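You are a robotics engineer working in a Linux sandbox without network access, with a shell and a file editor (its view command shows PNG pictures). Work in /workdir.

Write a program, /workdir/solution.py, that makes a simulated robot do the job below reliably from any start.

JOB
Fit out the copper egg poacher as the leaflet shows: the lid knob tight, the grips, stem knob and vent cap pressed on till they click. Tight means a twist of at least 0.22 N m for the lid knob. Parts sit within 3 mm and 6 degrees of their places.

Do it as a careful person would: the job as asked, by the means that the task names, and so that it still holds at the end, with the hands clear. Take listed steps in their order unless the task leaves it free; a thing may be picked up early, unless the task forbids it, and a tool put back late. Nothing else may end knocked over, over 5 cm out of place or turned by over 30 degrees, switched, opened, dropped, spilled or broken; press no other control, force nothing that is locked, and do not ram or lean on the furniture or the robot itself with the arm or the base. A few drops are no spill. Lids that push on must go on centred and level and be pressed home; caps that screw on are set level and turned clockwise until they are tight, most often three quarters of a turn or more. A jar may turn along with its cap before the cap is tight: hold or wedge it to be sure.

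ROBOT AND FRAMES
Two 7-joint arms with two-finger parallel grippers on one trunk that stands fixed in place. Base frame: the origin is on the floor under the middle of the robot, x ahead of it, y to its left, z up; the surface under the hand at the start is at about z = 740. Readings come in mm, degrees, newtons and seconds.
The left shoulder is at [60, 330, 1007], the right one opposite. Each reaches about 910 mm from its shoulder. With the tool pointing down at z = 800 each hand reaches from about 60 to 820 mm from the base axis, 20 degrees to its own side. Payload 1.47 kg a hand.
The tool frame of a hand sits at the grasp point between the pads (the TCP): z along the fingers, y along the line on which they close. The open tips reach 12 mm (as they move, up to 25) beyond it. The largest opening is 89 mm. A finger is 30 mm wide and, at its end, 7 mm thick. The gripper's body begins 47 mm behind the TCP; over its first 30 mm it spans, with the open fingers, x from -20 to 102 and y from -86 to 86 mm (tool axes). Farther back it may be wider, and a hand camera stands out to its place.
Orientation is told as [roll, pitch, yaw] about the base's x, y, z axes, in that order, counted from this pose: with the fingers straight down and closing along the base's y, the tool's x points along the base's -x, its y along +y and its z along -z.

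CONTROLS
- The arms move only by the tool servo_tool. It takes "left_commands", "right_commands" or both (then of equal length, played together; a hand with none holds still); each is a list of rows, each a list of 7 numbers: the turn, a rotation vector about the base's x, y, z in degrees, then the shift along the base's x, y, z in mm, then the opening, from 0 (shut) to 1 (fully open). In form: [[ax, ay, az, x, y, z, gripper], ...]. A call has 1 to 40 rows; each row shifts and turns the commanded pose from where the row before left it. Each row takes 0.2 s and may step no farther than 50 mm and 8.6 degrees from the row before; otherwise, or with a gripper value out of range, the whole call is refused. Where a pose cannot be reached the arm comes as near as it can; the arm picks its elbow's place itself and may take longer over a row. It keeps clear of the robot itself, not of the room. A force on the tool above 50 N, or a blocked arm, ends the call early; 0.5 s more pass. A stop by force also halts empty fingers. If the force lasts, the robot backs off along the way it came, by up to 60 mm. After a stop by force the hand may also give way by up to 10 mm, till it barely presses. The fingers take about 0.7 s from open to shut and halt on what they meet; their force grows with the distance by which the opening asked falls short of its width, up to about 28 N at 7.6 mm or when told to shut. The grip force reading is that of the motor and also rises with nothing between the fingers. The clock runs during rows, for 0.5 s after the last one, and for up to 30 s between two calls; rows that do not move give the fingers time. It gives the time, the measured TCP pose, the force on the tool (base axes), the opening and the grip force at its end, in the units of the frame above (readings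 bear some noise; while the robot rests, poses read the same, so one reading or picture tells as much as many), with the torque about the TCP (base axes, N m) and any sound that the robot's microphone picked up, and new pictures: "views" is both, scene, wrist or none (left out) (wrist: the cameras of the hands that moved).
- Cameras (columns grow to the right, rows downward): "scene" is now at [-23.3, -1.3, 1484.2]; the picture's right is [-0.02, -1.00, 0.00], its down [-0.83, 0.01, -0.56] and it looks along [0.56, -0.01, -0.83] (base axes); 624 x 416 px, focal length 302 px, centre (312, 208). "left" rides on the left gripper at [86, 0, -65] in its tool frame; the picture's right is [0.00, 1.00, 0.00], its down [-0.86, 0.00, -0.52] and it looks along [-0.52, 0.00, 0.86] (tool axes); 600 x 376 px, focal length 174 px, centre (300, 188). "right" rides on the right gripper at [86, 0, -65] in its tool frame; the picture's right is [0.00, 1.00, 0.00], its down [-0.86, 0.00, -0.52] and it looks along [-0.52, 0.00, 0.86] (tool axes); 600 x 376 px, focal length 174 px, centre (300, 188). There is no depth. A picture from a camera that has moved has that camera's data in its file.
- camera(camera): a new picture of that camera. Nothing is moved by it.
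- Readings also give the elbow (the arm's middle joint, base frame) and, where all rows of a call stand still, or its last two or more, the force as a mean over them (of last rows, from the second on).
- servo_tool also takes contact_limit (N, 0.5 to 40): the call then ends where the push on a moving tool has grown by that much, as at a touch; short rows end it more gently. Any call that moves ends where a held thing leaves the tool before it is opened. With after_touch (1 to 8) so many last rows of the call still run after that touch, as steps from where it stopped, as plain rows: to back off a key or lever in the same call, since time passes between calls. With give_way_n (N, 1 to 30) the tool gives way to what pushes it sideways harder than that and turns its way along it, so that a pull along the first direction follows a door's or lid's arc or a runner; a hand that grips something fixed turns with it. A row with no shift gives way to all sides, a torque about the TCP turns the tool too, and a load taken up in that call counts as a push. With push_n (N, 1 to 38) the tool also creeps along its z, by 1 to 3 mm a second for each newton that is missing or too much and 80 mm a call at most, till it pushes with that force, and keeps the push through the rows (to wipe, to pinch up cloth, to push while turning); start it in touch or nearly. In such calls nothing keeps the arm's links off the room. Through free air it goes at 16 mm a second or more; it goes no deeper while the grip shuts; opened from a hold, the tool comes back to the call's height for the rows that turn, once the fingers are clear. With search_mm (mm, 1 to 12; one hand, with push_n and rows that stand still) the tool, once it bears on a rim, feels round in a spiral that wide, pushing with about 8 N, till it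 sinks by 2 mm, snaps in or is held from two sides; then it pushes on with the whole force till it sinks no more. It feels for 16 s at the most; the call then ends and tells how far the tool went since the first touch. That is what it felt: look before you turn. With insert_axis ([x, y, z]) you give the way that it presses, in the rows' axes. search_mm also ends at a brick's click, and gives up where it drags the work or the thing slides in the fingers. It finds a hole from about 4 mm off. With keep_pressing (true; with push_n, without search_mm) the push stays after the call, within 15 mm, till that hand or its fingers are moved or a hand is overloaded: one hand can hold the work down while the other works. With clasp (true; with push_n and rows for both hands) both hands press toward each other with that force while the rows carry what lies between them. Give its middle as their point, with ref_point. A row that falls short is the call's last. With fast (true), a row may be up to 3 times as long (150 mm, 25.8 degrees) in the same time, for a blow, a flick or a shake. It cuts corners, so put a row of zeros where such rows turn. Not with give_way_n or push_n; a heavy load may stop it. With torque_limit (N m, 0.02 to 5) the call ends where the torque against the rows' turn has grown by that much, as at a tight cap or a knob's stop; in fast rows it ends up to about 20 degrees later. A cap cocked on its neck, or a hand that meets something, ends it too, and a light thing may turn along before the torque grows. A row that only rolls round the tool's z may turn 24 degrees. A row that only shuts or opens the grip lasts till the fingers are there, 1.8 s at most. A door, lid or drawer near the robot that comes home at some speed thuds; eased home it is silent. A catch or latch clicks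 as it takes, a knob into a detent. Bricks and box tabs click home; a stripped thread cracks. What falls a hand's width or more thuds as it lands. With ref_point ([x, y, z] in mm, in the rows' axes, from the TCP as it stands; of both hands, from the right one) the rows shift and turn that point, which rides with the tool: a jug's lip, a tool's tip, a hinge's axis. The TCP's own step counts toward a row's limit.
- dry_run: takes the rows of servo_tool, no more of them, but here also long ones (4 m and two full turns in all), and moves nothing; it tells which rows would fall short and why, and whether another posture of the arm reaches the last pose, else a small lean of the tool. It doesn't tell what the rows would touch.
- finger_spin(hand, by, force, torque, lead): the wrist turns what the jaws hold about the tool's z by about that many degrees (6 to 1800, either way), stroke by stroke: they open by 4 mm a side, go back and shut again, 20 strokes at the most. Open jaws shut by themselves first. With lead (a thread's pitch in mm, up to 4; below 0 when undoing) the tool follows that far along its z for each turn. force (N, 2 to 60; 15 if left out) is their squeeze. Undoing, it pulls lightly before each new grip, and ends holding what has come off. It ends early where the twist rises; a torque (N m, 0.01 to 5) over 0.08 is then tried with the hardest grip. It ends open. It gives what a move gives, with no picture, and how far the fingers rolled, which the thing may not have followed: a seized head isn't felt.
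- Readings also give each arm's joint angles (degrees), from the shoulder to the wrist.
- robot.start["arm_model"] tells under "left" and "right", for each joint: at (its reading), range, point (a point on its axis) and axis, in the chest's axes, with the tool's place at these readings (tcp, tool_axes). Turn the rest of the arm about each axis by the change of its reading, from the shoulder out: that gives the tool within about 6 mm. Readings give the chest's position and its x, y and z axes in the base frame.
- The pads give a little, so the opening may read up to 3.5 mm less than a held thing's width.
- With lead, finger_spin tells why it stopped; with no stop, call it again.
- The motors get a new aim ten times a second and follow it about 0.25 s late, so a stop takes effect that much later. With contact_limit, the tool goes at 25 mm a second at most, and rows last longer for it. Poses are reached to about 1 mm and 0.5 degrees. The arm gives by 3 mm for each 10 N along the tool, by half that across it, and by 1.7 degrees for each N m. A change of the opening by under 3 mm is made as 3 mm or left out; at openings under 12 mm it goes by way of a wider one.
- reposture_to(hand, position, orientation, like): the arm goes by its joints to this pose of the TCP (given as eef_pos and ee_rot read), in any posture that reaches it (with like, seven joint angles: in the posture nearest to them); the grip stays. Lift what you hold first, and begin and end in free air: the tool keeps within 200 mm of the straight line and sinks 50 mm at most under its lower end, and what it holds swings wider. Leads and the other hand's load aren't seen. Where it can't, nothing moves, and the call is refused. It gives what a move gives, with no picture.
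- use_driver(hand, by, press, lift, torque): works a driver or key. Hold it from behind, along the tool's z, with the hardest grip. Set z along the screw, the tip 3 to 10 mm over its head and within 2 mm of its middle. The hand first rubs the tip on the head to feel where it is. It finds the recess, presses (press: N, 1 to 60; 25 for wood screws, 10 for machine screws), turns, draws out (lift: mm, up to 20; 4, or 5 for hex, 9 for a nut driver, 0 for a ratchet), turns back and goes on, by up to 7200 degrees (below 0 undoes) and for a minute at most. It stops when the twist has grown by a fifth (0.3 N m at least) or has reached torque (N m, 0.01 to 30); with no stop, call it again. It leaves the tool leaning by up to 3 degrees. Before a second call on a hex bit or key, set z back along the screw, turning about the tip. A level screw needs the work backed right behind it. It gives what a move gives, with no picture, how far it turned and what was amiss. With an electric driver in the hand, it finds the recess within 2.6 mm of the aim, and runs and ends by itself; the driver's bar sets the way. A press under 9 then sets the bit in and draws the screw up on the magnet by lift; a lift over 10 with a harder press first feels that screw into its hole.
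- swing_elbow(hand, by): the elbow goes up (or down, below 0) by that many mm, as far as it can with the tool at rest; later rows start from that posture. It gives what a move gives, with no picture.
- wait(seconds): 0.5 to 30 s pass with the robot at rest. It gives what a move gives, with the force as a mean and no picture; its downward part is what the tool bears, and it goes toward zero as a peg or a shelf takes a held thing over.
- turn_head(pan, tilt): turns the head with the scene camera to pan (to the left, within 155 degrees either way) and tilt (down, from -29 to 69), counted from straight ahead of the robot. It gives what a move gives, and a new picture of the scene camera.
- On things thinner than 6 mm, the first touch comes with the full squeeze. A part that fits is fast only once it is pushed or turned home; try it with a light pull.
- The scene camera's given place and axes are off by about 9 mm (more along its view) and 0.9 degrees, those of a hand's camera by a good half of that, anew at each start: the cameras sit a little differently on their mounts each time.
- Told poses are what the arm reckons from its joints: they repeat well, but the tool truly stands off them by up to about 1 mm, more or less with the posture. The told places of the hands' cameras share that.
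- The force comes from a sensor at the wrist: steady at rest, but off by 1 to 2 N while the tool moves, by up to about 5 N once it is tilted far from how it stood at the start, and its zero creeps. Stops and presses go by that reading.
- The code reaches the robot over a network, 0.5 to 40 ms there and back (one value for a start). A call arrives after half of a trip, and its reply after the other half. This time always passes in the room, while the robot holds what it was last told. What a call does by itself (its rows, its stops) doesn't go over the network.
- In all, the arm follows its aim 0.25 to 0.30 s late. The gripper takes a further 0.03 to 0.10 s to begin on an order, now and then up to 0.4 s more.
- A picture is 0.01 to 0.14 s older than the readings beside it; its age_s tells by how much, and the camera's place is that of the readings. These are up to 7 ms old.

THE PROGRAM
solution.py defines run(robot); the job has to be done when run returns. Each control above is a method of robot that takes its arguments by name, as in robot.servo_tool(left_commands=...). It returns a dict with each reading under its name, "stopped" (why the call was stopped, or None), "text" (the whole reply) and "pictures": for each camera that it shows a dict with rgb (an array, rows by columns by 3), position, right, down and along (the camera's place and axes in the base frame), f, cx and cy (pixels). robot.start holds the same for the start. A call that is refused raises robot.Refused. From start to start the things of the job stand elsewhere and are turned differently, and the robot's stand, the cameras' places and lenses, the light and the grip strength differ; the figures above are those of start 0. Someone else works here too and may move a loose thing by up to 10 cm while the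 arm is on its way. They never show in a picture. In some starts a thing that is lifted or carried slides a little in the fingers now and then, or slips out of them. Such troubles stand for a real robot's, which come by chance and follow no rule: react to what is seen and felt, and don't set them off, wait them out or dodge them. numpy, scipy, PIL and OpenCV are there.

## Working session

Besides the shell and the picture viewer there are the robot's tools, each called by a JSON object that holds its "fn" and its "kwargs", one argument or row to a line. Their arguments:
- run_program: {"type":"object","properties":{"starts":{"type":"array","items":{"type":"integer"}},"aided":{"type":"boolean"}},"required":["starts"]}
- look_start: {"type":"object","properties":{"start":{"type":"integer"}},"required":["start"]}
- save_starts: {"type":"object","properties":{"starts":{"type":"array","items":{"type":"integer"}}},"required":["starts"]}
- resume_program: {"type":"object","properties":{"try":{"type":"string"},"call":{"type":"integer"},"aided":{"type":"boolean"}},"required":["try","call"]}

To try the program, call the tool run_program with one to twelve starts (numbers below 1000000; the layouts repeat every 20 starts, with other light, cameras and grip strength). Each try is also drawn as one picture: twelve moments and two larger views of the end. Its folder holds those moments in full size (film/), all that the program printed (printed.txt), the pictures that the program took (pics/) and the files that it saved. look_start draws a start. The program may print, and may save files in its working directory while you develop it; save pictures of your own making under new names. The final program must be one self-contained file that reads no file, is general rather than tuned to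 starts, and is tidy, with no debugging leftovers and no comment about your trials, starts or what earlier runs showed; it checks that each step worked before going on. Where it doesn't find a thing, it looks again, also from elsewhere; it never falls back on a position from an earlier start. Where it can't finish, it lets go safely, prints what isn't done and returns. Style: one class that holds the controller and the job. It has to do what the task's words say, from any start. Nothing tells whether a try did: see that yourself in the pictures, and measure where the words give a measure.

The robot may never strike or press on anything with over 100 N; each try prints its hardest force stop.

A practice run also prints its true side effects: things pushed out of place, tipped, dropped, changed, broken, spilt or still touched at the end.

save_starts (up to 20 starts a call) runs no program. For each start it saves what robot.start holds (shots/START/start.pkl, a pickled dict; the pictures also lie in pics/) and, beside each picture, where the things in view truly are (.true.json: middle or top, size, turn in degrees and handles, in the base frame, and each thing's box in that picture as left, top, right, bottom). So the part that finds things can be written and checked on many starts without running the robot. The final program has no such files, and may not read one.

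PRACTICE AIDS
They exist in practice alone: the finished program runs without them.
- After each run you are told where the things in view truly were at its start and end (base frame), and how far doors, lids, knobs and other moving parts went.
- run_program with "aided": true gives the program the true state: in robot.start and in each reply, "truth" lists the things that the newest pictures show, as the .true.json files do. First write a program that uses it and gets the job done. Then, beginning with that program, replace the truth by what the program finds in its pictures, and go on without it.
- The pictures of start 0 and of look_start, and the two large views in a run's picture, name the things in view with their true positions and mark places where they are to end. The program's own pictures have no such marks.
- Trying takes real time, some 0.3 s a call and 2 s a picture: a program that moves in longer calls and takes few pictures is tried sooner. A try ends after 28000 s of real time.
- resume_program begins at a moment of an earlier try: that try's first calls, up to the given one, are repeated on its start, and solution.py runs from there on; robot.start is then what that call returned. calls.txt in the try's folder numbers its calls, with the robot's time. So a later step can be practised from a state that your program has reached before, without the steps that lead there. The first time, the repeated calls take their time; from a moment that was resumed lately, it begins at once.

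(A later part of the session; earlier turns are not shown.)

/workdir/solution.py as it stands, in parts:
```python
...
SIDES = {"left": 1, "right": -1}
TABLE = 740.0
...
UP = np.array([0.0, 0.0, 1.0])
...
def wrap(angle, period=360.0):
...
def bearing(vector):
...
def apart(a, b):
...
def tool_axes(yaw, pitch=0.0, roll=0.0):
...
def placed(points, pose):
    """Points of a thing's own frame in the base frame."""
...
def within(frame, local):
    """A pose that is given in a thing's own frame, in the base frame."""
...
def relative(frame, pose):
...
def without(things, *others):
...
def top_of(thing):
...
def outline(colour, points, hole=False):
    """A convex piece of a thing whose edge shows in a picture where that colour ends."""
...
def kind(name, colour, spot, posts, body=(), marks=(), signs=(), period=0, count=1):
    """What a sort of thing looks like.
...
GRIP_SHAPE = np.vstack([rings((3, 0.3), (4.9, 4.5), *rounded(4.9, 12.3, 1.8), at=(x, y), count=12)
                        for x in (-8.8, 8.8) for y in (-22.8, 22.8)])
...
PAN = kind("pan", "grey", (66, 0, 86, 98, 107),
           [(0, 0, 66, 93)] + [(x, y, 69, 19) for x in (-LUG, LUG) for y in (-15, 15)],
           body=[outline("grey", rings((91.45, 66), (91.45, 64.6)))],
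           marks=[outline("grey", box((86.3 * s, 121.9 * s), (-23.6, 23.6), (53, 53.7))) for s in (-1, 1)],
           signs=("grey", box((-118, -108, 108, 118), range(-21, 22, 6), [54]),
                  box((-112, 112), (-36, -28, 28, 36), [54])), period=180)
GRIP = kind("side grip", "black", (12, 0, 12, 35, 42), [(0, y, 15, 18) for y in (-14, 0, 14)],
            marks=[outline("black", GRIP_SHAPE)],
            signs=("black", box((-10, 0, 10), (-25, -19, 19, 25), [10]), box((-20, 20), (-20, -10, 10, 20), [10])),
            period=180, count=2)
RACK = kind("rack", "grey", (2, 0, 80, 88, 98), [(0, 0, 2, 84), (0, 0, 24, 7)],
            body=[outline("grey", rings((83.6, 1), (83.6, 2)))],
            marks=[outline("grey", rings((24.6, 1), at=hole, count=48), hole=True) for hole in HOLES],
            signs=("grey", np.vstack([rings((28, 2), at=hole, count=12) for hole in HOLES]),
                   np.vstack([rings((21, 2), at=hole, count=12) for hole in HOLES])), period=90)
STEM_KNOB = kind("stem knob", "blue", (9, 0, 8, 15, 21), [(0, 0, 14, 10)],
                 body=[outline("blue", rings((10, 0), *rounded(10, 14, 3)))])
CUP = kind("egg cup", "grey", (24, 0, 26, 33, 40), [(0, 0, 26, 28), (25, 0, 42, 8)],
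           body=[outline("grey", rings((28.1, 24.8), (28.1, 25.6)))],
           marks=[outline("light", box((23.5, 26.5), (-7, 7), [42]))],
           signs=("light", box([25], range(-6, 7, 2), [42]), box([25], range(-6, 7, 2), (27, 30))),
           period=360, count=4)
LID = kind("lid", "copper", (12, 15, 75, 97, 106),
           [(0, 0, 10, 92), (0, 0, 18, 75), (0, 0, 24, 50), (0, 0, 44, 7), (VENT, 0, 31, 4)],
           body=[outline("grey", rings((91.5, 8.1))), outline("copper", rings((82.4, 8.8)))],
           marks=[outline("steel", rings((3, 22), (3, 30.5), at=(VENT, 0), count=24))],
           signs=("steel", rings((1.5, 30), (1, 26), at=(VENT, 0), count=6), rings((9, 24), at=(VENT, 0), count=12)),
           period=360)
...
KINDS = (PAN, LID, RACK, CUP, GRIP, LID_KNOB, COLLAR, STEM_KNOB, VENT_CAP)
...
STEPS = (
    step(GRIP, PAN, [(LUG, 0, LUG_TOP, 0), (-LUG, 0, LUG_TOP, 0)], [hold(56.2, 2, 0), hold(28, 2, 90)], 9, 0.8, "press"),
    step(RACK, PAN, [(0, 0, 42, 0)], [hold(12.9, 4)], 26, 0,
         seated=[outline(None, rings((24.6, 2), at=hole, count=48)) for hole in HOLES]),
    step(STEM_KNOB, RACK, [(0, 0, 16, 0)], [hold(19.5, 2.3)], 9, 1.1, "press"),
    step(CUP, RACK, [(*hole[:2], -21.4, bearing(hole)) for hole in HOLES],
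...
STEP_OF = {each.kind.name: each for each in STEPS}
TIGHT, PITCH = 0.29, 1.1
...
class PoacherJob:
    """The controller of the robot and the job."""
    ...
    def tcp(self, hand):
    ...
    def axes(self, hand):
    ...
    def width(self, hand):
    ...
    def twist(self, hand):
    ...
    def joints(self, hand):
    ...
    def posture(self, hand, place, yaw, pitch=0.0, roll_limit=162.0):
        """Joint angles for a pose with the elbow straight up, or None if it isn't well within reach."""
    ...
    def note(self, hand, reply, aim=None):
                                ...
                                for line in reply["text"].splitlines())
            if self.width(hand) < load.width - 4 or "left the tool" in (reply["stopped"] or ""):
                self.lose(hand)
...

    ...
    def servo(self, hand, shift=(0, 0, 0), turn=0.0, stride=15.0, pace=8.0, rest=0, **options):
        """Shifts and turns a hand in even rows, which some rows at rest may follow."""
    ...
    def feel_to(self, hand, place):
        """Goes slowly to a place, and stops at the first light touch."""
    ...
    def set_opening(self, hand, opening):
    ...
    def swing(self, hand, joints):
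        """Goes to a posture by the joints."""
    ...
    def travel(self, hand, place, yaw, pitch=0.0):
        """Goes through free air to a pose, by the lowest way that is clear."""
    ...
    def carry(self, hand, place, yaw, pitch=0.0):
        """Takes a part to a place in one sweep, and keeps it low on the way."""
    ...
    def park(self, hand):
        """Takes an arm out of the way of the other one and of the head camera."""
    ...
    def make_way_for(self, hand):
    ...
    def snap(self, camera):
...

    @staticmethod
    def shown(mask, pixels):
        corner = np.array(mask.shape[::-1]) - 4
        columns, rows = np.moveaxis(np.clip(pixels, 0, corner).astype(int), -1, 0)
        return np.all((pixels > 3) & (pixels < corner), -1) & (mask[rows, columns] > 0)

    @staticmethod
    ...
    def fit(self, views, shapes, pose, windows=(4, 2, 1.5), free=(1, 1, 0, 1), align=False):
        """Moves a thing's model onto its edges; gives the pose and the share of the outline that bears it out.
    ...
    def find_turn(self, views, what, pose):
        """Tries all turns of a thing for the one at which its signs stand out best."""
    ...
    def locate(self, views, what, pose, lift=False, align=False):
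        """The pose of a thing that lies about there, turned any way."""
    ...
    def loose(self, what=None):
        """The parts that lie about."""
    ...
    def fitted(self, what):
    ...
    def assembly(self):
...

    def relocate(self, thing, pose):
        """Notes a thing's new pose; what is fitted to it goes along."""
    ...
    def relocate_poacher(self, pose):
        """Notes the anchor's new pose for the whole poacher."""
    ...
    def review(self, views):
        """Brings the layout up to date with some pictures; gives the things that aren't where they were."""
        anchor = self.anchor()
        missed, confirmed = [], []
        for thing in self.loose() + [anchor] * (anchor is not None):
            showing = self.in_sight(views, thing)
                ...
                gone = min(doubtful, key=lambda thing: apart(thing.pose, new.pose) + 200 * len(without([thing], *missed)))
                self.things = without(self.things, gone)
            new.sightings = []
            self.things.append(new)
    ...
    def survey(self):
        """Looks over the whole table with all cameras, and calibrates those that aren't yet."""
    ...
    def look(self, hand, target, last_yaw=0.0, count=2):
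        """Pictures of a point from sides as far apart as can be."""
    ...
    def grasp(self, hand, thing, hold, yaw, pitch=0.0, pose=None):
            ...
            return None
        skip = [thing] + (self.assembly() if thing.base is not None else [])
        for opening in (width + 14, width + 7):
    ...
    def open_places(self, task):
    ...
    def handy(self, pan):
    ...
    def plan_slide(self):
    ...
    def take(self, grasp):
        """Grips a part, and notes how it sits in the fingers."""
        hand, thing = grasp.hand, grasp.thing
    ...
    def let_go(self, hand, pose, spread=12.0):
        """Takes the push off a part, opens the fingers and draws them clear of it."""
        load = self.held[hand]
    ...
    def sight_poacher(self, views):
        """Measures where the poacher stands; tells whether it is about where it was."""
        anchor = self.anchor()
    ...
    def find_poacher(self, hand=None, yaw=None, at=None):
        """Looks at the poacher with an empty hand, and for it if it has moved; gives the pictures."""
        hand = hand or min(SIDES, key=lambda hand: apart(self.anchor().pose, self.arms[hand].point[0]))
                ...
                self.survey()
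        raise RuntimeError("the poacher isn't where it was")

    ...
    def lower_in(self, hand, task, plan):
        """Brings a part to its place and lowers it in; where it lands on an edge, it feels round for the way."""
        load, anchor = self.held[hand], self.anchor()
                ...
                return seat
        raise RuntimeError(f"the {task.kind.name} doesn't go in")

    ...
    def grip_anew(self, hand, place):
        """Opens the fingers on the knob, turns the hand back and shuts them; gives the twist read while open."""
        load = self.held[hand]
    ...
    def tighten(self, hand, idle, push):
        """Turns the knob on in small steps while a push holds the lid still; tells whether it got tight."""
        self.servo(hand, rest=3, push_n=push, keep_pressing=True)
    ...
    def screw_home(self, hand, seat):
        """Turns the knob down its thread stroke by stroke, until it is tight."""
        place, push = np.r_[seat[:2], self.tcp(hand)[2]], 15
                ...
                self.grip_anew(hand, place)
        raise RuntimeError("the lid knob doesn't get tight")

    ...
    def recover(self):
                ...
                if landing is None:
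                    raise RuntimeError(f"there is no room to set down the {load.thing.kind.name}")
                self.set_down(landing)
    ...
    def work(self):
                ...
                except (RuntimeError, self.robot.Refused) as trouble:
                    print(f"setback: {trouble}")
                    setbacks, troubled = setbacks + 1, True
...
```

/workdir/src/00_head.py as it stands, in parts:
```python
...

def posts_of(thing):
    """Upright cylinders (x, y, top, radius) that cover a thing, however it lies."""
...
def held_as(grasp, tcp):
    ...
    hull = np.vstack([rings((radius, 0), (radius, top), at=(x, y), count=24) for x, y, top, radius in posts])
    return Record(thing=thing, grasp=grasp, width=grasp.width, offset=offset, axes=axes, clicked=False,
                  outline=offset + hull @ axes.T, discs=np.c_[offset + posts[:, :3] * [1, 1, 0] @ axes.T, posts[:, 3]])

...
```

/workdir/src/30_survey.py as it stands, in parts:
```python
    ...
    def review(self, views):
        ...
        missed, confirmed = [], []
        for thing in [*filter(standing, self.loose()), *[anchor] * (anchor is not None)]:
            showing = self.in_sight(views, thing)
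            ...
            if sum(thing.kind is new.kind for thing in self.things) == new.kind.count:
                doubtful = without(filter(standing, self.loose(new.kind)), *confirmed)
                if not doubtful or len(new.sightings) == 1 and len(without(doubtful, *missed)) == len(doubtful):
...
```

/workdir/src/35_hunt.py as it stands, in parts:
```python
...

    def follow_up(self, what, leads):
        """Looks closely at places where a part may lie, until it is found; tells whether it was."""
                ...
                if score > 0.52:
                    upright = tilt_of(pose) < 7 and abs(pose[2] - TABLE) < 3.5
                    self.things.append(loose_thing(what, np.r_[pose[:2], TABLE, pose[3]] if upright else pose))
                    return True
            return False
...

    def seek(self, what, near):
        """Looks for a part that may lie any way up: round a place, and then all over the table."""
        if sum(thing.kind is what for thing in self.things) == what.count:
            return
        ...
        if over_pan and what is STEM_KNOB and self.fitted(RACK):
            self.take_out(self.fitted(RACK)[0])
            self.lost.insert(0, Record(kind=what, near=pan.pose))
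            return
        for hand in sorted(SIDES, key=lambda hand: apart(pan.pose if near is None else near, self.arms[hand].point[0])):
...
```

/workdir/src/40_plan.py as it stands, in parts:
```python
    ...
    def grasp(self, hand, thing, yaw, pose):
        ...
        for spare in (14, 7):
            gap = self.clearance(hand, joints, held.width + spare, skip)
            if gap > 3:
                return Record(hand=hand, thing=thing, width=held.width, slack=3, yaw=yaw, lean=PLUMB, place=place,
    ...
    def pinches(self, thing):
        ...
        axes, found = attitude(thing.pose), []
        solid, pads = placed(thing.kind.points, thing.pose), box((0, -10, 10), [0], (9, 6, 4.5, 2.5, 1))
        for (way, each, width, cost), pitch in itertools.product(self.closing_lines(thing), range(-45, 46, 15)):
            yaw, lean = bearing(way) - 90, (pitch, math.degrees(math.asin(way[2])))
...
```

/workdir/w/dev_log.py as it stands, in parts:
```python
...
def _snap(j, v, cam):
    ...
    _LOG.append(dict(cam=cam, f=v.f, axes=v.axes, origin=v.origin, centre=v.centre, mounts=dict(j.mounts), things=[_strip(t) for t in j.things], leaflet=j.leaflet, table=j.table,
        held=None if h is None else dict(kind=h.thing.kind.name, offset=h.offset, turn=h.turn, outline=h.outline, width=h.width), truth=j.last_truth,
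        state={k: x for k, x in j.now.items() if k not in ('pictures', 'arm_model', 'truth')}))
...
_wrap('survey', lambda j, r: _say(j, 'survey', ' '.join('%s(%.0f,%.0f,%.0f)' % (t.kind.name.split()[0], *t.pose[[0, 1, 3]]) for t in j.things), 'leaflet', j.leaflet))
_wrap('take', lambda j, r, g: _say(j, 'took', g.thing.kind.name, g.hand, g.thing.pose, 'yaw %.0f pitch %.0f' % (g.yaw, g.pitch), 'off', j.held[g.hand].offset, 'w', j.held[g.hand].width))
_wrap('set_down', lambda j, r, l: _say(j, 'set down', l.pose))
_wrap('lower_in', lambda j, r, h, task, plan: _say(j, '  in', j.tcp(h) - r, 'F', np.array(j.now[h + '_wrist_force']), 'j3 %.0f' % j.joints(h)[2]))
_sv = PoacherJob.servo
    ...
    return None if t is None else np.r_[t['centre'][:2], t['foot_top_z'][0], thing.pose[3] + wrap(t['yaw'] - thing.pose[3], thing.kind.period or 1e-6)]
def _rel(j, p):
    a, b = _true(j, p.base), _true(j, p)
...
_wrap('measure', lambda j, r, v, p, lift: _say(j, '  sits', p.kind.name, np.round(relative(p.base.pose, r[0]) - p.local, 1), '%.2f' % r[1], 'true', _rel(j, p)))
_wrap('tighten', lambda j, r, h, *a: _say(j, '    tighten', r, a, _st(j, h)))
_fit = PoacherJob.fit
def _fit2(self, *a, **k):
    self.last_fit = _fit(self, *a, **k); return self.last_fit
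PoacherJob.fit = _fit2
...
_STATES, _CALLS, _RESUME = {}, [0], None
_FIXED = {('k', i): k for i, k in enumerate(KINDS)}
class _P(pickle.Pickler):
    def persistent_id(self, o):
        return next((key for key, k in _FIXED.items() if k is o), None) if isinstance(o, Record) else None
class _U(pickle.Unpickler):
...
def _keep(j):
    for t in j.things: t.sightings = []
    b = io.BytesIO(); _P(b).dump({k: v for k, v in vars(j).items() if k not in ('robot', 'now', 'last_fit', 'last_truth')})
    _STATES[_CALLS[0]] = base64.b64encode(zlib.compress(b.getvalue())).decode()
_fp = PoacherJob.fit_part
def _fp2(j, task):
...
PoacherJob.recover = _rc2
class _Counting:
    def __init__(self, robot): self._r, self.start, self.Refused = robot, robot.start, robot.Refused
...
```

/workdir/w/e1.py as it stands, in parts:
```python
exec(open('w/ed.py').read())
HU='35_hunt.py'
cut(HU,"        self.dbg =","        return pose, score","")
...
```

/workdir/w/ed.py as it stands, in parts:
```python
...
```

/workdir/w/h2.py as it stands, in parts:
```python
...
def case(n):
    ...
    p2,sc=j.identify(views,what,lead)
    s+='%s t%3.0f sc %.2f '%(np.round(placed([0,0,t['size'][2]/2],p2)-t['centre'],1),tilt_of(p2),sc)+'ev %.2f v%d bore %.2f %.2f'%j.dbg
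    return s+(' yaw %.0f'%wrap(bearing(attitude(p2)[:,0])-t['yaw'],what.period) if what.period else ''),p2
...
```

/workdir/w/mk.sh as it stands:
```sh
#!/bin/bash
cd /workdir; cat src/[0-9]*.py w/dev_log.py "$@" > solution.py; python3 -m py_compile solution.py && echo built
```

```bash
cd /workdir && cat > src/50_work.py <<'EOF'
    # ---------------------------------------------------------- taking and leaving

    def examine(self, grasp):
        """Measures a part from close by, just before it is taken; tells whether it is where it was."""
        hand, thing = grasp.hand, grasp.thing
        self.make_way_for(hand)
        if not standing(thing) or raised(thing.pose):
            return True
        self.set_opening(hand, grasp.opening)
        views = self.look(hand, top_of(thing), grasp.yaw)
        before = thing.pose
        pose, score = self.locate(views, thing.kind, before, align=True)
        if score > 0.5:
            thing.pose = pose
        self.review(views)
        if score <= 0.5:
            self.forget(thing, before)
            return False
        thing.pose = pose
        return apart(pose, before) < 12

    def close_on(self, grasp):
        """Lowers the open fingers round something and shuts them; tells whether they have it."""
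        hand = grasp.hand
        self.set_opening(hand, grasp.opening)
        self.travel(hand, grasp.over, grasp.yaw, grasp.lean)
        if not self.feel_to(hand, grasp.place) or np.linalg.norm(self.tcp(hand) - grasp.place) < 2.5:
            self.set_opening(hand, 0.0)
            if abs(self.width(hand) - grasp.width) < grasp.slack:
                return True
            self.set_opening(hand, grasp.opening)
        self.servo(hand, grasp.over - self.tcp(hand))
        return False

    def take(self, grasp):
        """Grips a part, and notes how it sits in the fingers."""
        hand, thing = grasp.hand, grasp.thing
        if not self.close_on(grasp):
            self.forget(thing, thing.pose)
            raise RuntimeError(f"the {hand} hand missed the {thing.kind.name}")
        load = self.held[hand] = held_as(grasp, self.tcp(hand))
        load.width, load.turn = self.width(hand), thing.pose[3] - self.yaw(hand)
        if thing.kind is GRIP:
            load.turn -= wrap(load.turn, 90)

    def let_go(self, hand, pose, spread):
        """Takes the push off a part, opens the fingers and draws them clear of it."""
        load, self.held[hand] = self.held[hand], None
        load.thing.pose = pose
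        self.opening[hand] = load.width + spread
        self.servo(hand, 0.25 * self.push(hand) * (self.push(hand) > 5) * UP, rest=3)
        tops = [top_of(thing)[2] for thing in self.things if apart(thing.pose, pose) < 100]
        self.servo(hand, (max(tops) + 40 - self.tcp(hand)[2]) * UP)

    def set_down(self, landing, trusted=True):
        """Puts a part on the table; unless it is sure to stand there, it is then to be looked for."""
        hand, load = landing.hand, self.held[landing.hand]
        level = standing(load.thing)
        (self.carry if level else self.hoist)(hand, landing.place + (12 if level else 22) * UP, landing.yaw, landing.lean)
        self.feel_to(hand, landing.place - (2 if level else 6) * UP)
        self.let_go(hand, landing.pose, 14)
        if not (level and trusted):
            self.forget(load.thing, landing.pose)

    def put_away(self, hand):
        """Gets rid of a part that a hand still holds after a setback."""
        load = self.held[hand]
        if load.engaged:
            self.let_go(hand, np.r_[self.tcp(hand) + self.axes(hand) @ load.offset, 0], 10)
            self.forget(load.thing, load.thing.pose)
            return
        landing = self.landing(hand, load, onward=False)
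        if landing is None:
            raise RuntimeError(f"there is no room to set down the {load.thing.kind.name}")
        self.set_down(landing, trusted=False)

    def shift(self, things, keep_out=None):
        """Stands one of these parts where it is easier to take, or out of the way; tells whether there is a way."""
        onward = keep_out is None and standing(things[0])
        plan = self.plan_shift(things, SIDES, keep_out, onward)
        if plan is None:
            return False
        grasp = plan[0]
        if self.examine(grasp):
            if standing(grasp.thing):
                plan = self.plan_shift([grasp.thing], [grasp.hand], keep_out, onward)
            if plan is not None:
                self.take(plan[0])
                self.set_down(plan[1])
        return True

    def make_room(self, thing):
        """Moves away what keeps the fingers from a part."""
        middle, pan = middle_of(thing), self.fitted(PAN)[0]

        def gap(other):
            return gaps_to(posts_of(other), middle * [1, 1, 0]).min()

        if apart(middle, pan.pose) < PAN_BORE:
            removable = self.fitted(CUP) or ([] if self.fitted(STEM_KNOB) else self.fitted(RACK))
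            if removable and not self.fitted(LID):
                self.unfit(min(removable, key=gap))
                return
        else:
            for other in sorted([pan, *without(self.loose(), thing)], key=gap):
                if gap(other) < thing.kind.spot[3] + 60 and (
                        self.slide_pan(thing) if other is pan else self.shift([other], np.array([[*middle, 110]]))):
                    return
        self.forget(thing, middle)
        raise RuntimeError(f"no hand can get hold of the {thing.kind.name}")

    # --------------------------------------------------------------- the poacher

    def sight_poacher(self, views):
        """Measures where the poacher stands; tells whether it is about where it was."""
        anchor = self.anchor()
        pose, score = self.fit(views, anchor.shapes, anchor.pose, (7, 3, 1.5, 1.5), align=True)
        if score > 0.4:
            self.relocate_poacher(pose)
        return score > 0.4

    def find_poacher(self, hand, yaw=None, at=None):
        """Looks at the poacher with an empty hand, and for it if it has moved; gives the pictures."""
        for wider in (False, False, True, False):
            self.make_way_for(hand)
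            top = top_of(self.anchor())
            views = self.look(hand, top if at is None else np.r_[at[:2], top[2]],
                              self.fitted(PAN)[0].pose[3] + 90 if yaw is None else yaw)
            found = self.sight_poacher(views)
            self.review(views)
            if found:
                return views
            yaw = at = None
            if wider:
                self.survey()
        raise RuntimeError("the poacher isn't where it was")

    def slide_pan(self, away_from=None):
        """Slides the pan by a lug to a handy place, or first clears its way; tells whether there is a way."""
        plan = self.plan_slide(away_from)
        if plan is None or plan.in_way:
            return plan is not None and self.shift(plan.in_way, keep_out=plan.swept)
        hand, pan = plan.hand, self.fitted(PAN)[0]
        self.set_opening(hand, plan.width + 14)
        self.find_poacher(hand)
        if apart(pan.pose, plan.poses[0]) > 6:
            return True
        start = within(pan.pose, plan.local)
        if not self.close_on(Record(hand=hand, width=plan.width, slack=3, opening=plan.width + 14, place=start[:3],
                                    over=start[:3] + 40 * UP, yaw=start[3], lean=PLUMB)):
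            raise RuntimeError(f"the {hand} hand missed the pan's lug")
        path = [within(pose + pan.pose - plan.poses[0], plan.local) for pose in plan.poses]
        for move in np.diff(path, axis=0):
            if self.servo(hand, move[:3], move[3], stride=5, contact_limit=20):
                break
        self.relocate(pan, within(np.r_[self.tcp(hand)[:2], start[2], self.yaw(hand)], relative(plan.local, np.zeros(4))))
        self.set_opening(hand, plan.width + 14)
        self.servo(hand, 45 * UP)
        self.find_poacher(hand)
        if away_from is not None:
            self.forget(away_from, away_from.pose)
        return True

    # ------------------------------------------------------------------- fitting

    def lower_in(self, hand, task, plan):
        """Brings a part to its place and lowers it in; where it lands on an edge, it feels round for the way."""
        load, anchor = self.held[hand], self.anchor()
        goal = within(self.fitted(task.base)[0].pose, plan.place)
        if task.fixing and raised(load.thing.pose):
            return self.tcp(hand) + (goal[2] - load.thing.pose[2]) * UP
        yaw = plan.yaw + (wrap(goal[3] - load.turn - plan.yaw, task.kind.period) if task.kind.period else 0)
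        seat = goal[:3] - tool_axes(yaw) @ load.offset
        self.carry(hand, seat + (task.entry + 10) * UP, yaw)
        pose, score = self.fit([self.snap(hand)], anchor.shapes, anchor.pose, (5, 2, 1.5))
        if score < 0.2 or apart(within(pose, relative(anchor.pose, goal)), goal) > 4:
            raise RuntimeError("the poacher isn't where it was")
        for searches_left in (2, 1, 0):
            self.feel_to(hand, np.r_[self.aim[hand][:2] if searches_left < 2 else seat[:2], seat[2] + task.rest - 2.5])
            if searches_left and self.tcp(hand)[2] > seat[2] + task.rest + 3.5:
                self.servo(hand, rest=2, push_n=8, search_mm=3)
            if self.tcp(hand)[2] < seat[2] + task.rest + 3.5:
                return seat
        raise RuntimeError(f"the {task.kind.name} doesn't go in")

    def press_home(self, hand):
        """Pushes harder and harder until a click is heard; without one, a light pull tells whether it holds."""
        load = self.held[hand]
        for force in range(11, 30, 3):
            if not load.clicked:
                self.servo(hand, rest=3, push_n=force)
        if not load.clicked:
            self.servo(hand, 0.3 * self.push(hand) * UP, rest=2)
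            if not self.feel_to(hand, self.tcp(hand) + 8 * UP):
                raise RuntimeError(f"the {load.thing.kind.name} doesn't click")
            self.servo(hand, rest=3, push_n=4)

    def grip_anew(self, hand, place):
        """Opens the fingers on the knob, turns the hand back and shuts them; gives the twist read while open."""
        load, self.held[hand] = self.held[hand], None
        try:
            self.opening[hand] = load.width + 12
            self.servo(hand, 0.3 * max(self.push(hand), 0) * UP, rest=2)
            self.swing(hand, self.posture(hand, place, bearing(place - self.arms[hand].point[0]) - 25))
            idle = self.twist(hand)
            self.set_opening(hand, 0.0)
            return idle
        finally:
            self.held[hand] = load

    def tighten(self, hand, idle, push):
        """Turns the knob on in small steps while a push holds the lid still; tells whether it got tight."""
        self.servo(hand, rest=3, push_n=push, keep_pressing=True)
        turned = 0.0
        while self.twist(hand) - idle < TIGHT and turned < 32:
            turn = np.clip(45 * (TIGHT + idle - self.twist(hand)), 1.5, 6)
            self.servo(hand, turn=-turn, rest=1, push_n=push, keep_pressing=True)
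            turned += turn
        return self.twist(hand) - idle >= TIGHT

    def screw_home(self, hand, seat):
        """Turns the knob down its thread stroke by stroke, until it is tight."""
        place, push = np.r_[seat[:2], self.tcp(hand)[2]], 15
        self.held[hand].engaged = True
        for _ in range(12):
            roll = self.joints(hand)[6]
            stopped = self.servo(hand, turn=-min(310, 160 + SIDES[hand] * roll), push_n=6, torque_limit=0.12)
            place[2] = max(seat[2], place[2] - PITCH * abs(self.joints(hand)[6] - roll) / 360)
            idle = self.grip_anew(hand, place)
            if stopped:
                if self.tighten(hand, idle, push):
                    return
                push = min(push + 3, 24)
                self.grip_anew(hand, place)
        raise RuntimeError("the lid knob doesn't get tight")

    def inspect(self, views, part):
        """Measures a part that merely rests in its place; if it is off, it counts as loose again."""
        base, what = part.base, part.kind
        if what is LID:
            base.pose = self.fit(views, base.shapes[1:], base.pose)[0]
        free = (1, 1, 0, what.period > 0)
        pose, score = self.fit(views, part.shapes, part.pose, free=free)
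        if what is CUP and self.fit(views, CUP.marks, pose, (1.5,), (0, 0, 0, 0))[1] < 0.4:
            pose, score = self.fit(views, part.shapes, self.find_turn(views, CUP, pose), free=free)
        error = relative(within(base.pose, part.place), pose)
        if score < 0.15 or math.hypot(*error[:2]) > 4:
            verdict = "astray"
        else:
            verdict = "turned" if what.period and abs(wrap(error[3], what.period)) > 4 else "well"
            if what in (RACK, LID) and score > 0.5:
                part.local = relative(base.pose, pose)
                self.relocate(part, pose)
        if verdict != "well" and not any(thing.base is part for thing in self.things):
            print(f"the {what.name} is {verdict} and is fitted again")
            part.base, part.pose = None, pose
            if verdict == "astray":
                self.forget(part, pose)
        return part.base is not None

    def fit_part(self, task, plan):
        """Takes one part of a step to its place, fixes it there and checks it."""
        hand, part, base = plan.grasp.hand, plan.grasp.thing, self.fitted(task.base)[0]
        views = self.find_poacher(hand, plan.yaw, within(base.pose, plan.place))
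        beneath = self.fitted(RACK) * (base.kind is RACK) + self.fitted(CUP) * (task.kind is LID)
        if not all([self.inspect(views, each) for each in beneath]) or not self.examine(plan.grasp):
            return
        plan = self.plan(task, [part], [hand])
        if plan is None:
            return
        self.take(plan.grasp)
        seat = self.lower_in(hand, task, plan)
        if task.fixing == "press":
            self.press_home(hand)
        elif task.fixing == "screw":
            self.screw_home(hand, seat)
        part.base, part.place, part.local, part.shapes = base, plan.place, plan.place, task.seated
        self.let_go(hand, within(base.pose, plan.place), 10)
        if task.kind is GRIP:
            grips = [grip.local for grip in self.fitted(GRIP)]
            base.shapes = (PAN.body + [outline("black", placed(GRIP_SHAPE, grip)) for grip in grips]
                           + [lug for lug in PAN.marks if all(lug.points[0, 0] * grip[0] < 0 for grip in grips)])
        views = self.find_poacher(hand, plan.yaw, part.pose)
        if not task.fixing:
            self.inspect(views, part)

    # ------------------------------------------------------------------- the job

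    def undone(self):
        return [task for task in STEPS if len(self.fitted(task.kind)) < task.kind.count]

    def advance(self):
        """Does the next thing that needs doing."""
        task = self.undone()[0]
        holding = [hand for hand in SIDES if self.held[hand] is not None]
        astray = without(self.loose(), *filter(standing, self.loose()))
        parts = [part for part in self.loose(task.kind) if raised(part.pose)] or self.loose(task.kind)
        if holding:
            self.put_away(holding[0])
        elif astray:
            self.shift(astray) or self.make_room(astray[0])
        elif self.lost:
            self.seek(self.lost.pop())
        elif not (parts and self.fitted(PAN)):
            self.survey()
            if self.fitted(PAN):
                self.lost += [Record(kind=each.kind, near=None) for each in self.undone()[:1]]
        elif self.handy(self.fitted(PAN)[0].pose) or not self.slide_pan():
            plan = self.plan(task, parts)
            if plan is not None:
                self.fit_part(task, plan)
            elif raised(parts[0].pose):
                self.unfit(parts[0])
            else:
                self.shift(parts) or self.make_room(parts[0])

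    def finish(self):
        """Empties the hands, takes them away, and tells what isn't done."""
        for hand in SIDES:
            try:
                if self.held[hand] is not None:
                    self.put_away(hand)
                self.park(hand)
            except (RuntimeError, self.robot.Refused) as trouble:
                print(f"while clearing the hands: {trouble}")
        missing = [f"{task.kind.count - len(self.fitted(task.kind))} x {task.kind.name}" for task in self.undone()]
        print("not fitted: " + ", ".join(missing) if missing else "the poacher is fitted out")

    def work(self):
        """Goes on until all is fitted, or until many tries in a row have brought no part further."""
        most, tries = 0, 0
        while self.undone() and tries < 40 and self.setbacks < 8:
            try:
                self.advance()
            except (RuntimeError, self.robot.Refused) as trouble:
                print(f"setback: {trouble}")
                self.setbacks += 1
            tries += 1
            if len(self.assembly()) > most:
                most, tries, self.setbacks = len(self.assembly()), 0, 0
        self.finish()


def run(robot):
    PoacherJob(robot).work()
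EOF
cat > w/e2.py <<'EOF'
exec(open('w/ed.py').read())
HU='35_hunt.py'
sub(H,"def posts_of(",'''def raised(pose):
    return pose[2] > TABLE + 5


def posts_of(''')
sub(H,"offset=offset, axes=axes, clicked=False,\n                  outline","offset=offset, axes=axes, clicked=False, engaged=False,\n                  outline")
sub(P,"self.assembly() if thing.base is not None else []","self.assembly() if raised(pose) else []")
sub(M,'''            if self.width(hand) < load.width - 4 or "left the tool" in (reply["stopped"] or ""):''','''            if not load.clicked and (self.width(hand) < load.width - 4 or "left the tool" in (reply["stopped"] or "")):''')
sub(S,"    def relocate(self, thing, pose):",'''    @staticmethod
    def unfit(part):
        """Marks a part that rests in the poacher as one to be taken out."""
        part.base, part.pose = None, np.pad(part.pose, (0, 2))

    def relocate(self, thing, pose):''')
sub(S,"for thing in [*filter(standing, self.loose()), *[anchor] * (anchor is not None)]:","for thing in on_table + [anchor] * (anchor is not None):")
sub(S,"        missed, confirmed = [], []\n","        on_table = [thing for thing in self.loose() if standing(thing) and not raised(thing.pose)]\n        missed, confirmed = [], []\n")
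sub(S,"doubtful = without(filter(standing, self.loose(new.kind)), *confirmed)","doubtful = without([thing for thing in on_table if thing.kind is new.kind], *confirmed)")
sub(S,"                self.things = without(self.things, gone)\n","                self.things, on_table = without(self.things, gone), without(on_table, gone)\n")
sub(HU,'''    def seek(self, what, near):
        """Looks for a part that may lie any way up: round a place, and then all over the table."""
''','''    def seek(self, loss):
        """Looks for a part that may lie any way up: round a place, and then all over the table."""
        what, near = loss.kind, loss.near
''')
sub(HU,'''            self.take_out(self.fitted(RACK)[0])
            self.lost.insert(0, Record(kind=what, near=pan.pose))
''','''            self.unfit(self.fitted(RACK)[0])
            self.lost.append(Record(kind=what, near=pan.pose))
''')
sub(HU,'''                    upright = tilt_of(pose) < 7 and abs(pose[2] - TABLE) < 3.5
                    self.things.append(loose_thing(what, np.r_[pose[:2], TABLE, pose[3]] if upright else pose))
''','''                    self.things.append(self.found_at(what, pose))
''')
sub(HU,"    def follow_up(",'''    def found_at(self, what, pose):
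        """A part that was found; it stands if it is level on the table, or in a place that awaits it."""
        task = STEP_OF[what.name]
        if tilt_of(pose) < 7 and abs(pose[2] - TABLE) < 3.5:
            return loose_thing(what, np.r_[pose[:2], TABLE, pose[3]])
        if tilt_of(pose) < 7 and task is self.undone()[0]:
            for goal in (within(self.fitted(task.base)[0].pose, place) for place in self.open_places(task)):
                if apart(pose, goal) < 3 and abs(pose[2] - goal[2] - task.rest) < 3.5:
                    return loose_thing(what, np.r_[pose[:2], goal[2] + task.rest, pose[3]])
        return loose_thing(what, pose)

    def follow_up(''')
EOF
python3 w/e2.py && python3 - <<'EOF'
s=open('w/dev_log.py').read()
import re
a=s.index("_wrap('take'"); b=s.index("_wrap('lower_in'")
s=s[:a]+'''_wrap('take', lambda j, r, g: _say(j, 'took', g.thing.kind.name, g.hand, g.thing.pose, 'yaw %.0f lean %.0f %.0f' % (g.yaw, *g.lean), 'off', j.held[g.hand].offset, 'w', j.held[g.hand].width))
_wrap('set_down', lambda j, r, l, **k: _say(j, 'set down', l.pose, 'yaw %.0f pitch %.0f' % (l.yaw, l.lean[0])))
def _tr(j, what, pose):
    c = [t for t in j.last_truth or [] if t['name'] == _TN.get(what.name, what.name)]
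    t = min(c, key=lambda t: apart(t['centre'], pose), default=None)
    return '' if t is None else 'true err %s tilt %.0f' % (np.round(placed([0, 0, t['size'][2] / 2], pose) - t['centre'], 1), t['tilt'])
_wrap('identify', lambda j, r, v, what, lead: _say(j, '  identify', what.name, lead.round(), r[0].round(), 'tilt %.0f sc %.2f' % (tilt_of(r[0]), r[1]), _tr(j, what, r[0])))
_wrap('leads', lambda j, r, v, what: _say(j, '  leads', what.name, *[l.round(2) for l in r]))
_wrap('make_room', lambda j, r, t: _say(j, '  made room for', t.kind.name))
_wrap('slide_pan', lambda j, r, *a: _say(j, '  slide', r))
_co = PoacherJob.close_on
def _co2(j, g):
    r = _co(j, g)
    if not r: _say(j, '  MISS', g.place, 'yaw %.0f lean %.0f %.0f' % (g.yaw, *g.lean), 'width', g.width, 'last', j.last_shut)
    return r
PoacherJob.close_on = _co2
_ft = PoacherJob.feel_to
def _ft2(j, h, place):
    r = _ft(j, h, place); j.last_shut = ('short by', j.tcp(h) - place); return r
PoacherJob.feel_to = _ft2
_so = PoacherJob.set_opening
def _so2(j, h, o):
    _so(j, h, o)
    if o == 0: j.last_shut = (*j.last_shut, 'w', j.width(h))
PoacherJob.set_opening = _so2
'''+s[b:]
a=s.index("def _rel(j, p)"); b=s.index("_wrap('tighten'")
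s=s[:a]+'''def _rel(j, p, base):
    a, b = _true(j, base), _true(j, p)
    return '' if a is None or b is None else np.round(relative(a, b) - p.place, 1)
_in = PoacherJob.inspect
def _in2(j, v, p):
    base = p.base; j.fits = []; true = _rel(j, p, base); r = _in(j, v, p); pose, sc = [f for f in j.fits if f[2] is p.shapes][-1][:2]
    e = relative(within(base.pose, p.place), pose); e[3] = wrap(e[3], p.kind.period or 1e-6)
    _say(j, '  sits' if r else '  OFF', p.kind.name, np.round(e, 1), *['%.2f' % f[1] for f in j.fits], 'true', true); return r
PoacherJob.inspect = _in2
'''+s[b:]
s=s.replace("self.last_fit = _fit(self, *a, **k); return","self.last_fit = _fit(self, *a, **k); self.fits = self.fits[-5:] + [(*self.last_fit, a[1])]; return").replace("_fit = PoacherJob.fit\n","_fit = PoacherJob.fit; PoacherJob.fits = []\n")
a=s.index("_fp = PoacherJob.fit_part"); b=s.index("class _Counting")
s=s[:a]+'''_ad = PoacherJob.advance
def _ad2(j):
    _say(j, '==', j.undone()[0].kind.name, 'call', _CALLS[0], *['lost ' + l.kind.name for l in j.lost]); _keep(j); _ad(j)
PoacherJob.advance = _ad2
'''+s[b:]
s=s.replace("'last_fit', 'last_truth')","'last_fit', 'last_truth', 'fits')").replace("offset=h.offset, turn=h.turn,","offset=h.offset,")
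s=s.replace("_FIXED = {('k', i): k for i, k in enumerate(KINDS)}","_FIXED = {('k', i): k for i, k in enumerate(KINDS)}; _FIXED['p', 0] = PLUMB").replace("if isinstance(o, Record) else None","if isinstance(o, Record) or o is PLUMB else None")
open('w/dev_log.py','w').write(s)
EOF
w/mk.sh && python3 -m pyflakes solution.py 2>/dev/null | head
```

```text
built
```

```bash
cd /workdir && export OMP_NUM_THREADS=1 OPENBLAS_NUM_THREADS=1 && sed -i "s/+'ev %.2f v%d bore %.2f %.2f'%j.dbg//" w/h2.py && time python3 w/h2.py > w/o1.txt; cat > w/h4.py <<'EOF'
exec(open('w/off.py').read())
from multiprocessing import Pool
D=pickle.load(open('w/drops.pkl','rb')); R=pickle.load(open('w/h2.pkl','rb'))
def setup(n):
    run,i,kn,t,near=D[n]; j,L=load2(run); p=L[i]; restore(j,dict(p,things=[x for x in p['things'] if x.kind!='junk']))
    for x in j.things:
        if x.kind is PAN: x.base=None
    th=loose_thing(KIND[kn],R[n]); j.things.append(th); return j,th,t
def case(n):
    if R[n] is None: return '%d none'%n
    j,th,t=setup(n); t0=time.time(); ps=j.pinches(th); t1=time.time(); pl=j.plan_shift([th],onward=False)
    s='%2d %-9s t%3d/%3.0f z%d r%3.0f n%3d %.1f %.1fs '%(n,th.kind.name,t['tilt'],tilt_of(th.pose),t['centre'][2]-740,apart(t['centre'],j.fitted(PAN)[0].pose),len(ps),t1-t0,time.time()-t1)
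    if pl:
        g,l=pl; tool=tool_axes(g.yaw,g.lean); s+='%s w%.0f+%.0f lean %.0f %.0f c%.0f(%.0f) -> %.0f left %.0f'%(g.hand[0],g.width,g.opening-g.width,*g.lean,g.cost,ps[0].cost,l.lean[0],tilt_of(l.pose))
    return s
if __name__=='__main__':
    with Pool(2) as P_: print('\n'.join(P_.map(case,[int(a) for a in sys.argv[1:]] or range(len(D)),1)))
EOF
time python3 w/h4.py
```

```text
 0 stem knob t 85/ 94 z10 r153 n145 1.4 1.5s l w20+14 lean 30 -0 c15(15) -> 60 left 64
 1 side grip t  0/  0 z7 r187 n 12 0.3 0.3s r w28+14 lean 0 -0 c-68(-68) -> 0 left 0
 2 stem knob t 85/ 86 z10 r102 n  4 2.1 2.3s l w19+14 lean 0 0 c238(238) -> 0 left 86
 3 egg cup   t 36/ 35 z80 r110 n161 2.4 2.2s r w56+14 lean 0 0 c-62(-62) -> -34 left 1
 4 egg cup   t  0/  0 z21 r201 n148 1.1 1.1s r w56+14 lean 0 0 c-68(-68) -> 0 left 0
 5 vent cap  t  0/  2 z7 r125 n 10 0.5 0.5s r w15+14 lean 0 -1 c-51(-51) -> -1 left 0
 6 lid knob  t  0/  2 z13 r175 n111 1.1 1.1s l w34+14 lean 0 1 c-67(-67) -> 2 left 0
 7 side grip t  0/  2 z7 r138 n  5 0.2 0.2s r w28+14 lean 0 -2 c-62(-62) -> 0 left 0
 8 stem knob t180/179 z7 r101 n  0 1.4 1.2s 
 9 egg cup   t  0/  1 z21 r170 n103 1.2 1.1s l w56+14 lean 0 1 c-67(-67) -> 0 left 0
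10 egg cup   t 69/ 67 z25 r204 n 82 0.8 0.9s l w56+14 lean 0 0 c-68(-68) -> 60 left 7
11 vent cap  t 86/ 94 z7 r204 n186 1.1 1.2s l w15+14 lean 0 0 c-34(-34) -> 60 left 34
12 lid knob  t180/178 z13 r224 n238 1.4 1.7s l w34+14 lean 0 0 c41(41) -> 60 left 118
13 side grip t  0/  3 z7 r170 n  8 0.2 0.3s r w28+14 lean 0 -3 c-61(-61) -> 0 left 0
14 stem knob t  0/  3 z7 r135 n  4 0.7 0.6s l w20+14 lean 0 -2 c-45(-45) -> 3 left 0
15 egg cup   t 69/ 68 z25 r148 n 14 1.0 1.1s l w56+14 lean 0 -14 c-43(-43) -> 60 left 7
16 egg cup   t 69/ 68 z25 r157 n 82 0.9 1.2s l w56+14 lean -15 -0 c-61(-61) -> 53 left 0
17 egg cup   t  0/  0 z21 r175 n112 1.5 1.5s l w56+14 lean 0 0 c-68(-68) -> 0 left 0
18 vent cap  t  0/  1 z7 r162 n 22 0.7 0.7s r w15+14 lean 0 -1 c-58(-58) -> -1 left 0
19 lid knob  t  0/  1 z13 r127 n 54 1.0 1.2s r w34+14 lean 0 1 c-67(-67) -> 0 left 0
20 collar    t  0/  4 z4 r106 n  0 0.3 0.3s 
21 lid knob  t180/179 z13 r157 n 83 1.2 1.5s r w34+14 lean 0 -1 c43(43) -> 60 left 119
22 none
23 collar    t  0/  1 z4 r108 n  0 0.4 0.4s 
24 lid knob  t 70/ 73 z16 r166 n162 2.5 2.3s l w34+14 lean 0 0 c-67(-67) -> 60 left 13
25 vent cap  t 90/ 92 z7 r201 n 88 0.9 1.0s l w15+14 lean 0 0 c-5(-5) -> -34 left 58
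26 collar    t  0/  1 z4 r199 n 21 0.3 0.4s r w42+14 lean 0 0 c-54(-54) -> 1 left 0
27 lid knob  t 66/ 65 z15 r198 n322 2.4 2.5s r w34+14 lean 0 -0 c-68(-68) -> 60 left 5
28 vent cap  t  0/  2 z7 r127 n  2 0.6 0.6s l w15+14 lean 0 -1 c-44(-44) -> 2 left 0
29 collar    t180/  3 z4 r108 n  0 0.3 0.3s 
30 egg cup   t  0/  1 z42 r 48 n  0 1.4 1.4s 
31 lid       t  0/  1 z22 r340 n164 0.8 1.0s r w14+14 lean 0 0 c-68(-68) -> -1 left 0
32 stem knob t  0/103 z11 r 23 n  0 1.3 1.4s 
33 egg cup   t  0/  1 z42 r 48 n 11 1.5 1.3s r w14+14 lean 0 -0 c-47(-47) -> -1 left 0
34 egg cup   t  0/ 28 z42 r 48 n171 2.4 3.3s r w56+14 lean 0 0 c-57(-57) -> -28 left 0
35 side grip t  0/  0 z7 r139 n  8 0.2 0.2s l w28+14 lean 0 -0 c-68(-68) -> 0 left 0
36 lid       t 11/ 10 z87 r 19 n148 1.0 1.3s r w14+14 lean 0 0 c-64(-64) -> -10 left 0
37 side grip t180/180 z7 r176 n  7 0.3 0.4s r w28+14 lean -15 -0 c36(36) -> 60 left 105
38 side grip t  0/  2 z7 r162 n  5 0.3 0.3s r w28+14 lean 0 -2 c-62(-62) -> 0 left 0
39 stem knob t  0/  3 z11 r 26 n 29 1.0 0.8s l w20+14 lean 0 0 c-52(-52) -> -3 left 0
40 lid       t 26/ 26 z56 r146 n244 2.1 1.6s r w14+14 lean 15 0 c-58(-58) -> -11 left 0
41 stem knob t 90/ 86 z14 r 70 n  0 1.7 1.8s 
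42 egg cup   t  0/  0 z21 r144 n 85 1.3 1.5s l w14+14 lean 0 -0 c-68(-68) -> 0 left 0
43 egg cup   t 44/ 42 z55 r 46 n  0 2.0 2.1s 
44 side grip t  0/  1 z7 r160 n  5 0.3 0.3s r w56+14 lean 0 -0 c-57(-57) -> 1 left 0
45 lid       t 33/ 33 z64 r 99 n244 2.2 2.1s r w14+14 lean 0 0 c-50(-50) -> -33 left 0
46 stem knob t 85/ 99 z14 r 22 n  0 2.1 3.1s 
47 egg cup   t  0/  1 z21 r121 n 40 1.4 1.2s r w14+14 lean 0 -0 c-68(-68) -> -1 left 0
48 egg cup   t 39/ 40 z56 r 45 n 41 2.3 2.6s r w56+7 lean 0 0 c-41(-41) -> -34 left 6
49 side grip t 90/ 90 z32 r 59 n  0 3.4 2.8s 
50 egg cup   t  0/  0 z42 r 47 n  9 2.0 1.5s l w14+7 lean 0 -0 c-38(-38) -> 0 left 0
51 lid       t  0/  0 z22 r179 n136 1.1 1.0s r w14+14 lean 0 0 c-68(-68) -> 0 left 0
52 egg cup   t 37/ 38 z56 r 47 n 11 2.4 2.5s r w56+7 lean 0 9 c-29(-29) -> 37 left 0
53 lid       t 33/ 33 z63 r101 n250 1.7 1.6s r w14+14 lean 0 0 c-54(-54) -> 33 left 0
54 side grip t160/156 z17 r256 n151 2.7 3.9s r w28+14 lean -30 20 c48(43) -> 60 left 77
55 stem knob t  0/  1 z11 r 31 n 23 1.1 0.9s l w20+14 lean 0 1 c-51(-51) -> 0 left 0
56 rack      t 24/ 25 z66 r  4 n262 2.0 1.8s l w13+14 lean -15 0 c-62(-62) -> -34 left 6
57 lid       t 19/ 19 z48 r185 n142 1.2 1.3s l w14+14 lean 15 0 c-62(-62) -> -4 left 0
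58 side grip t180/177 z7 r197 n  7 0.3 0.3s r w56+14 lean 0 0 c50(50) -> 60 left 117
59 stem knob t180/174 z11 r 66 n  0 1.9 2.0s 
60 rack      t 20/ 21 z39 r194 n288 2.9 2.2s l w13+14 lean 15 0 c-62(-62) -> -6 left 0
61 lid       t 31/ 31 z61 r116 n148 1.7 1.7s r w14+14 lean 0 30 c-38(-38) -> -9 left 0
62 egg cup   t 69/ 67 z60 r 45 n 35 1.1 1.3s l w56+14 lean 0 -0 c-45(-45) -> 60 left 7
63 egg cup   t 80/ 81 z67 r 53 n  0 0.9 0.9s 
64 lid       t 26/ 26 z56 r148 n254 2.1 1.9s r w14+14 lean 15 0 c-58(-58) -> -11 left 0
65 egg cup   t  0/  0 z42 r 47 n  4 1.3 1.3s r w14+7 lean 0 0 c-37(-37) -> 0 left 0
66 lid       t 28/ 28 z57 r136 n244 1.9 1.9s r w14+14 lean 15 0 c-58(-58) -> -13 left 0
67 egg cup   t 34/ 35 z56 r 51 n 97 2.9 3.0s l w14+14 lean 0 -7 c-61(-61) -> 34 left 0
68 egg cup   t 37/ 37 z56 r 51 n 77 2.6 2.8s r w14+14 lean 0 -7 c-63(-63) -> 37 left 0
69 lid       t 19/ 19 z48 r193 n140 0.9 1.1s r w14+14 lean 15 0 c-62(-62) -> -4 left 0
real	2m31.181s
user	4m31.476s
sys	0m23.269s

real	1m36.693s
user	3m10.488s
sys	0m0.328s
```

```bash
cd /workdir && cat > w/e3.py <<'EOF'
exec(open('w/ed.py').read())
sub(P,'''        skip = [thing] + (self.assembly() if raised(pose) else [])
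''','')
sub(P,'''            gap = self.clearance(hand, joints, held.width + spare, skip)
            if gap > 3:''','''            gap = self.clearance(hand, joints, held.width + spare, [thing])
            if gap > (-2 if raised(pose) else 3):''')
sub(P,"range(-45, 46, 15)):","(0, -8, 8, -16, 16, -30, 30, -45, 45)):")
sub(P,"box((0, -10, 10), [0], (9, 6, 4.5, 2.5, 1))","box((0, -7, 7, -11.5, 11.5), [0], (9, 6, 4.5, 2.5, 1))")
EOF
python3 w/e3.py && w/mk.sh
```

```text
built
```

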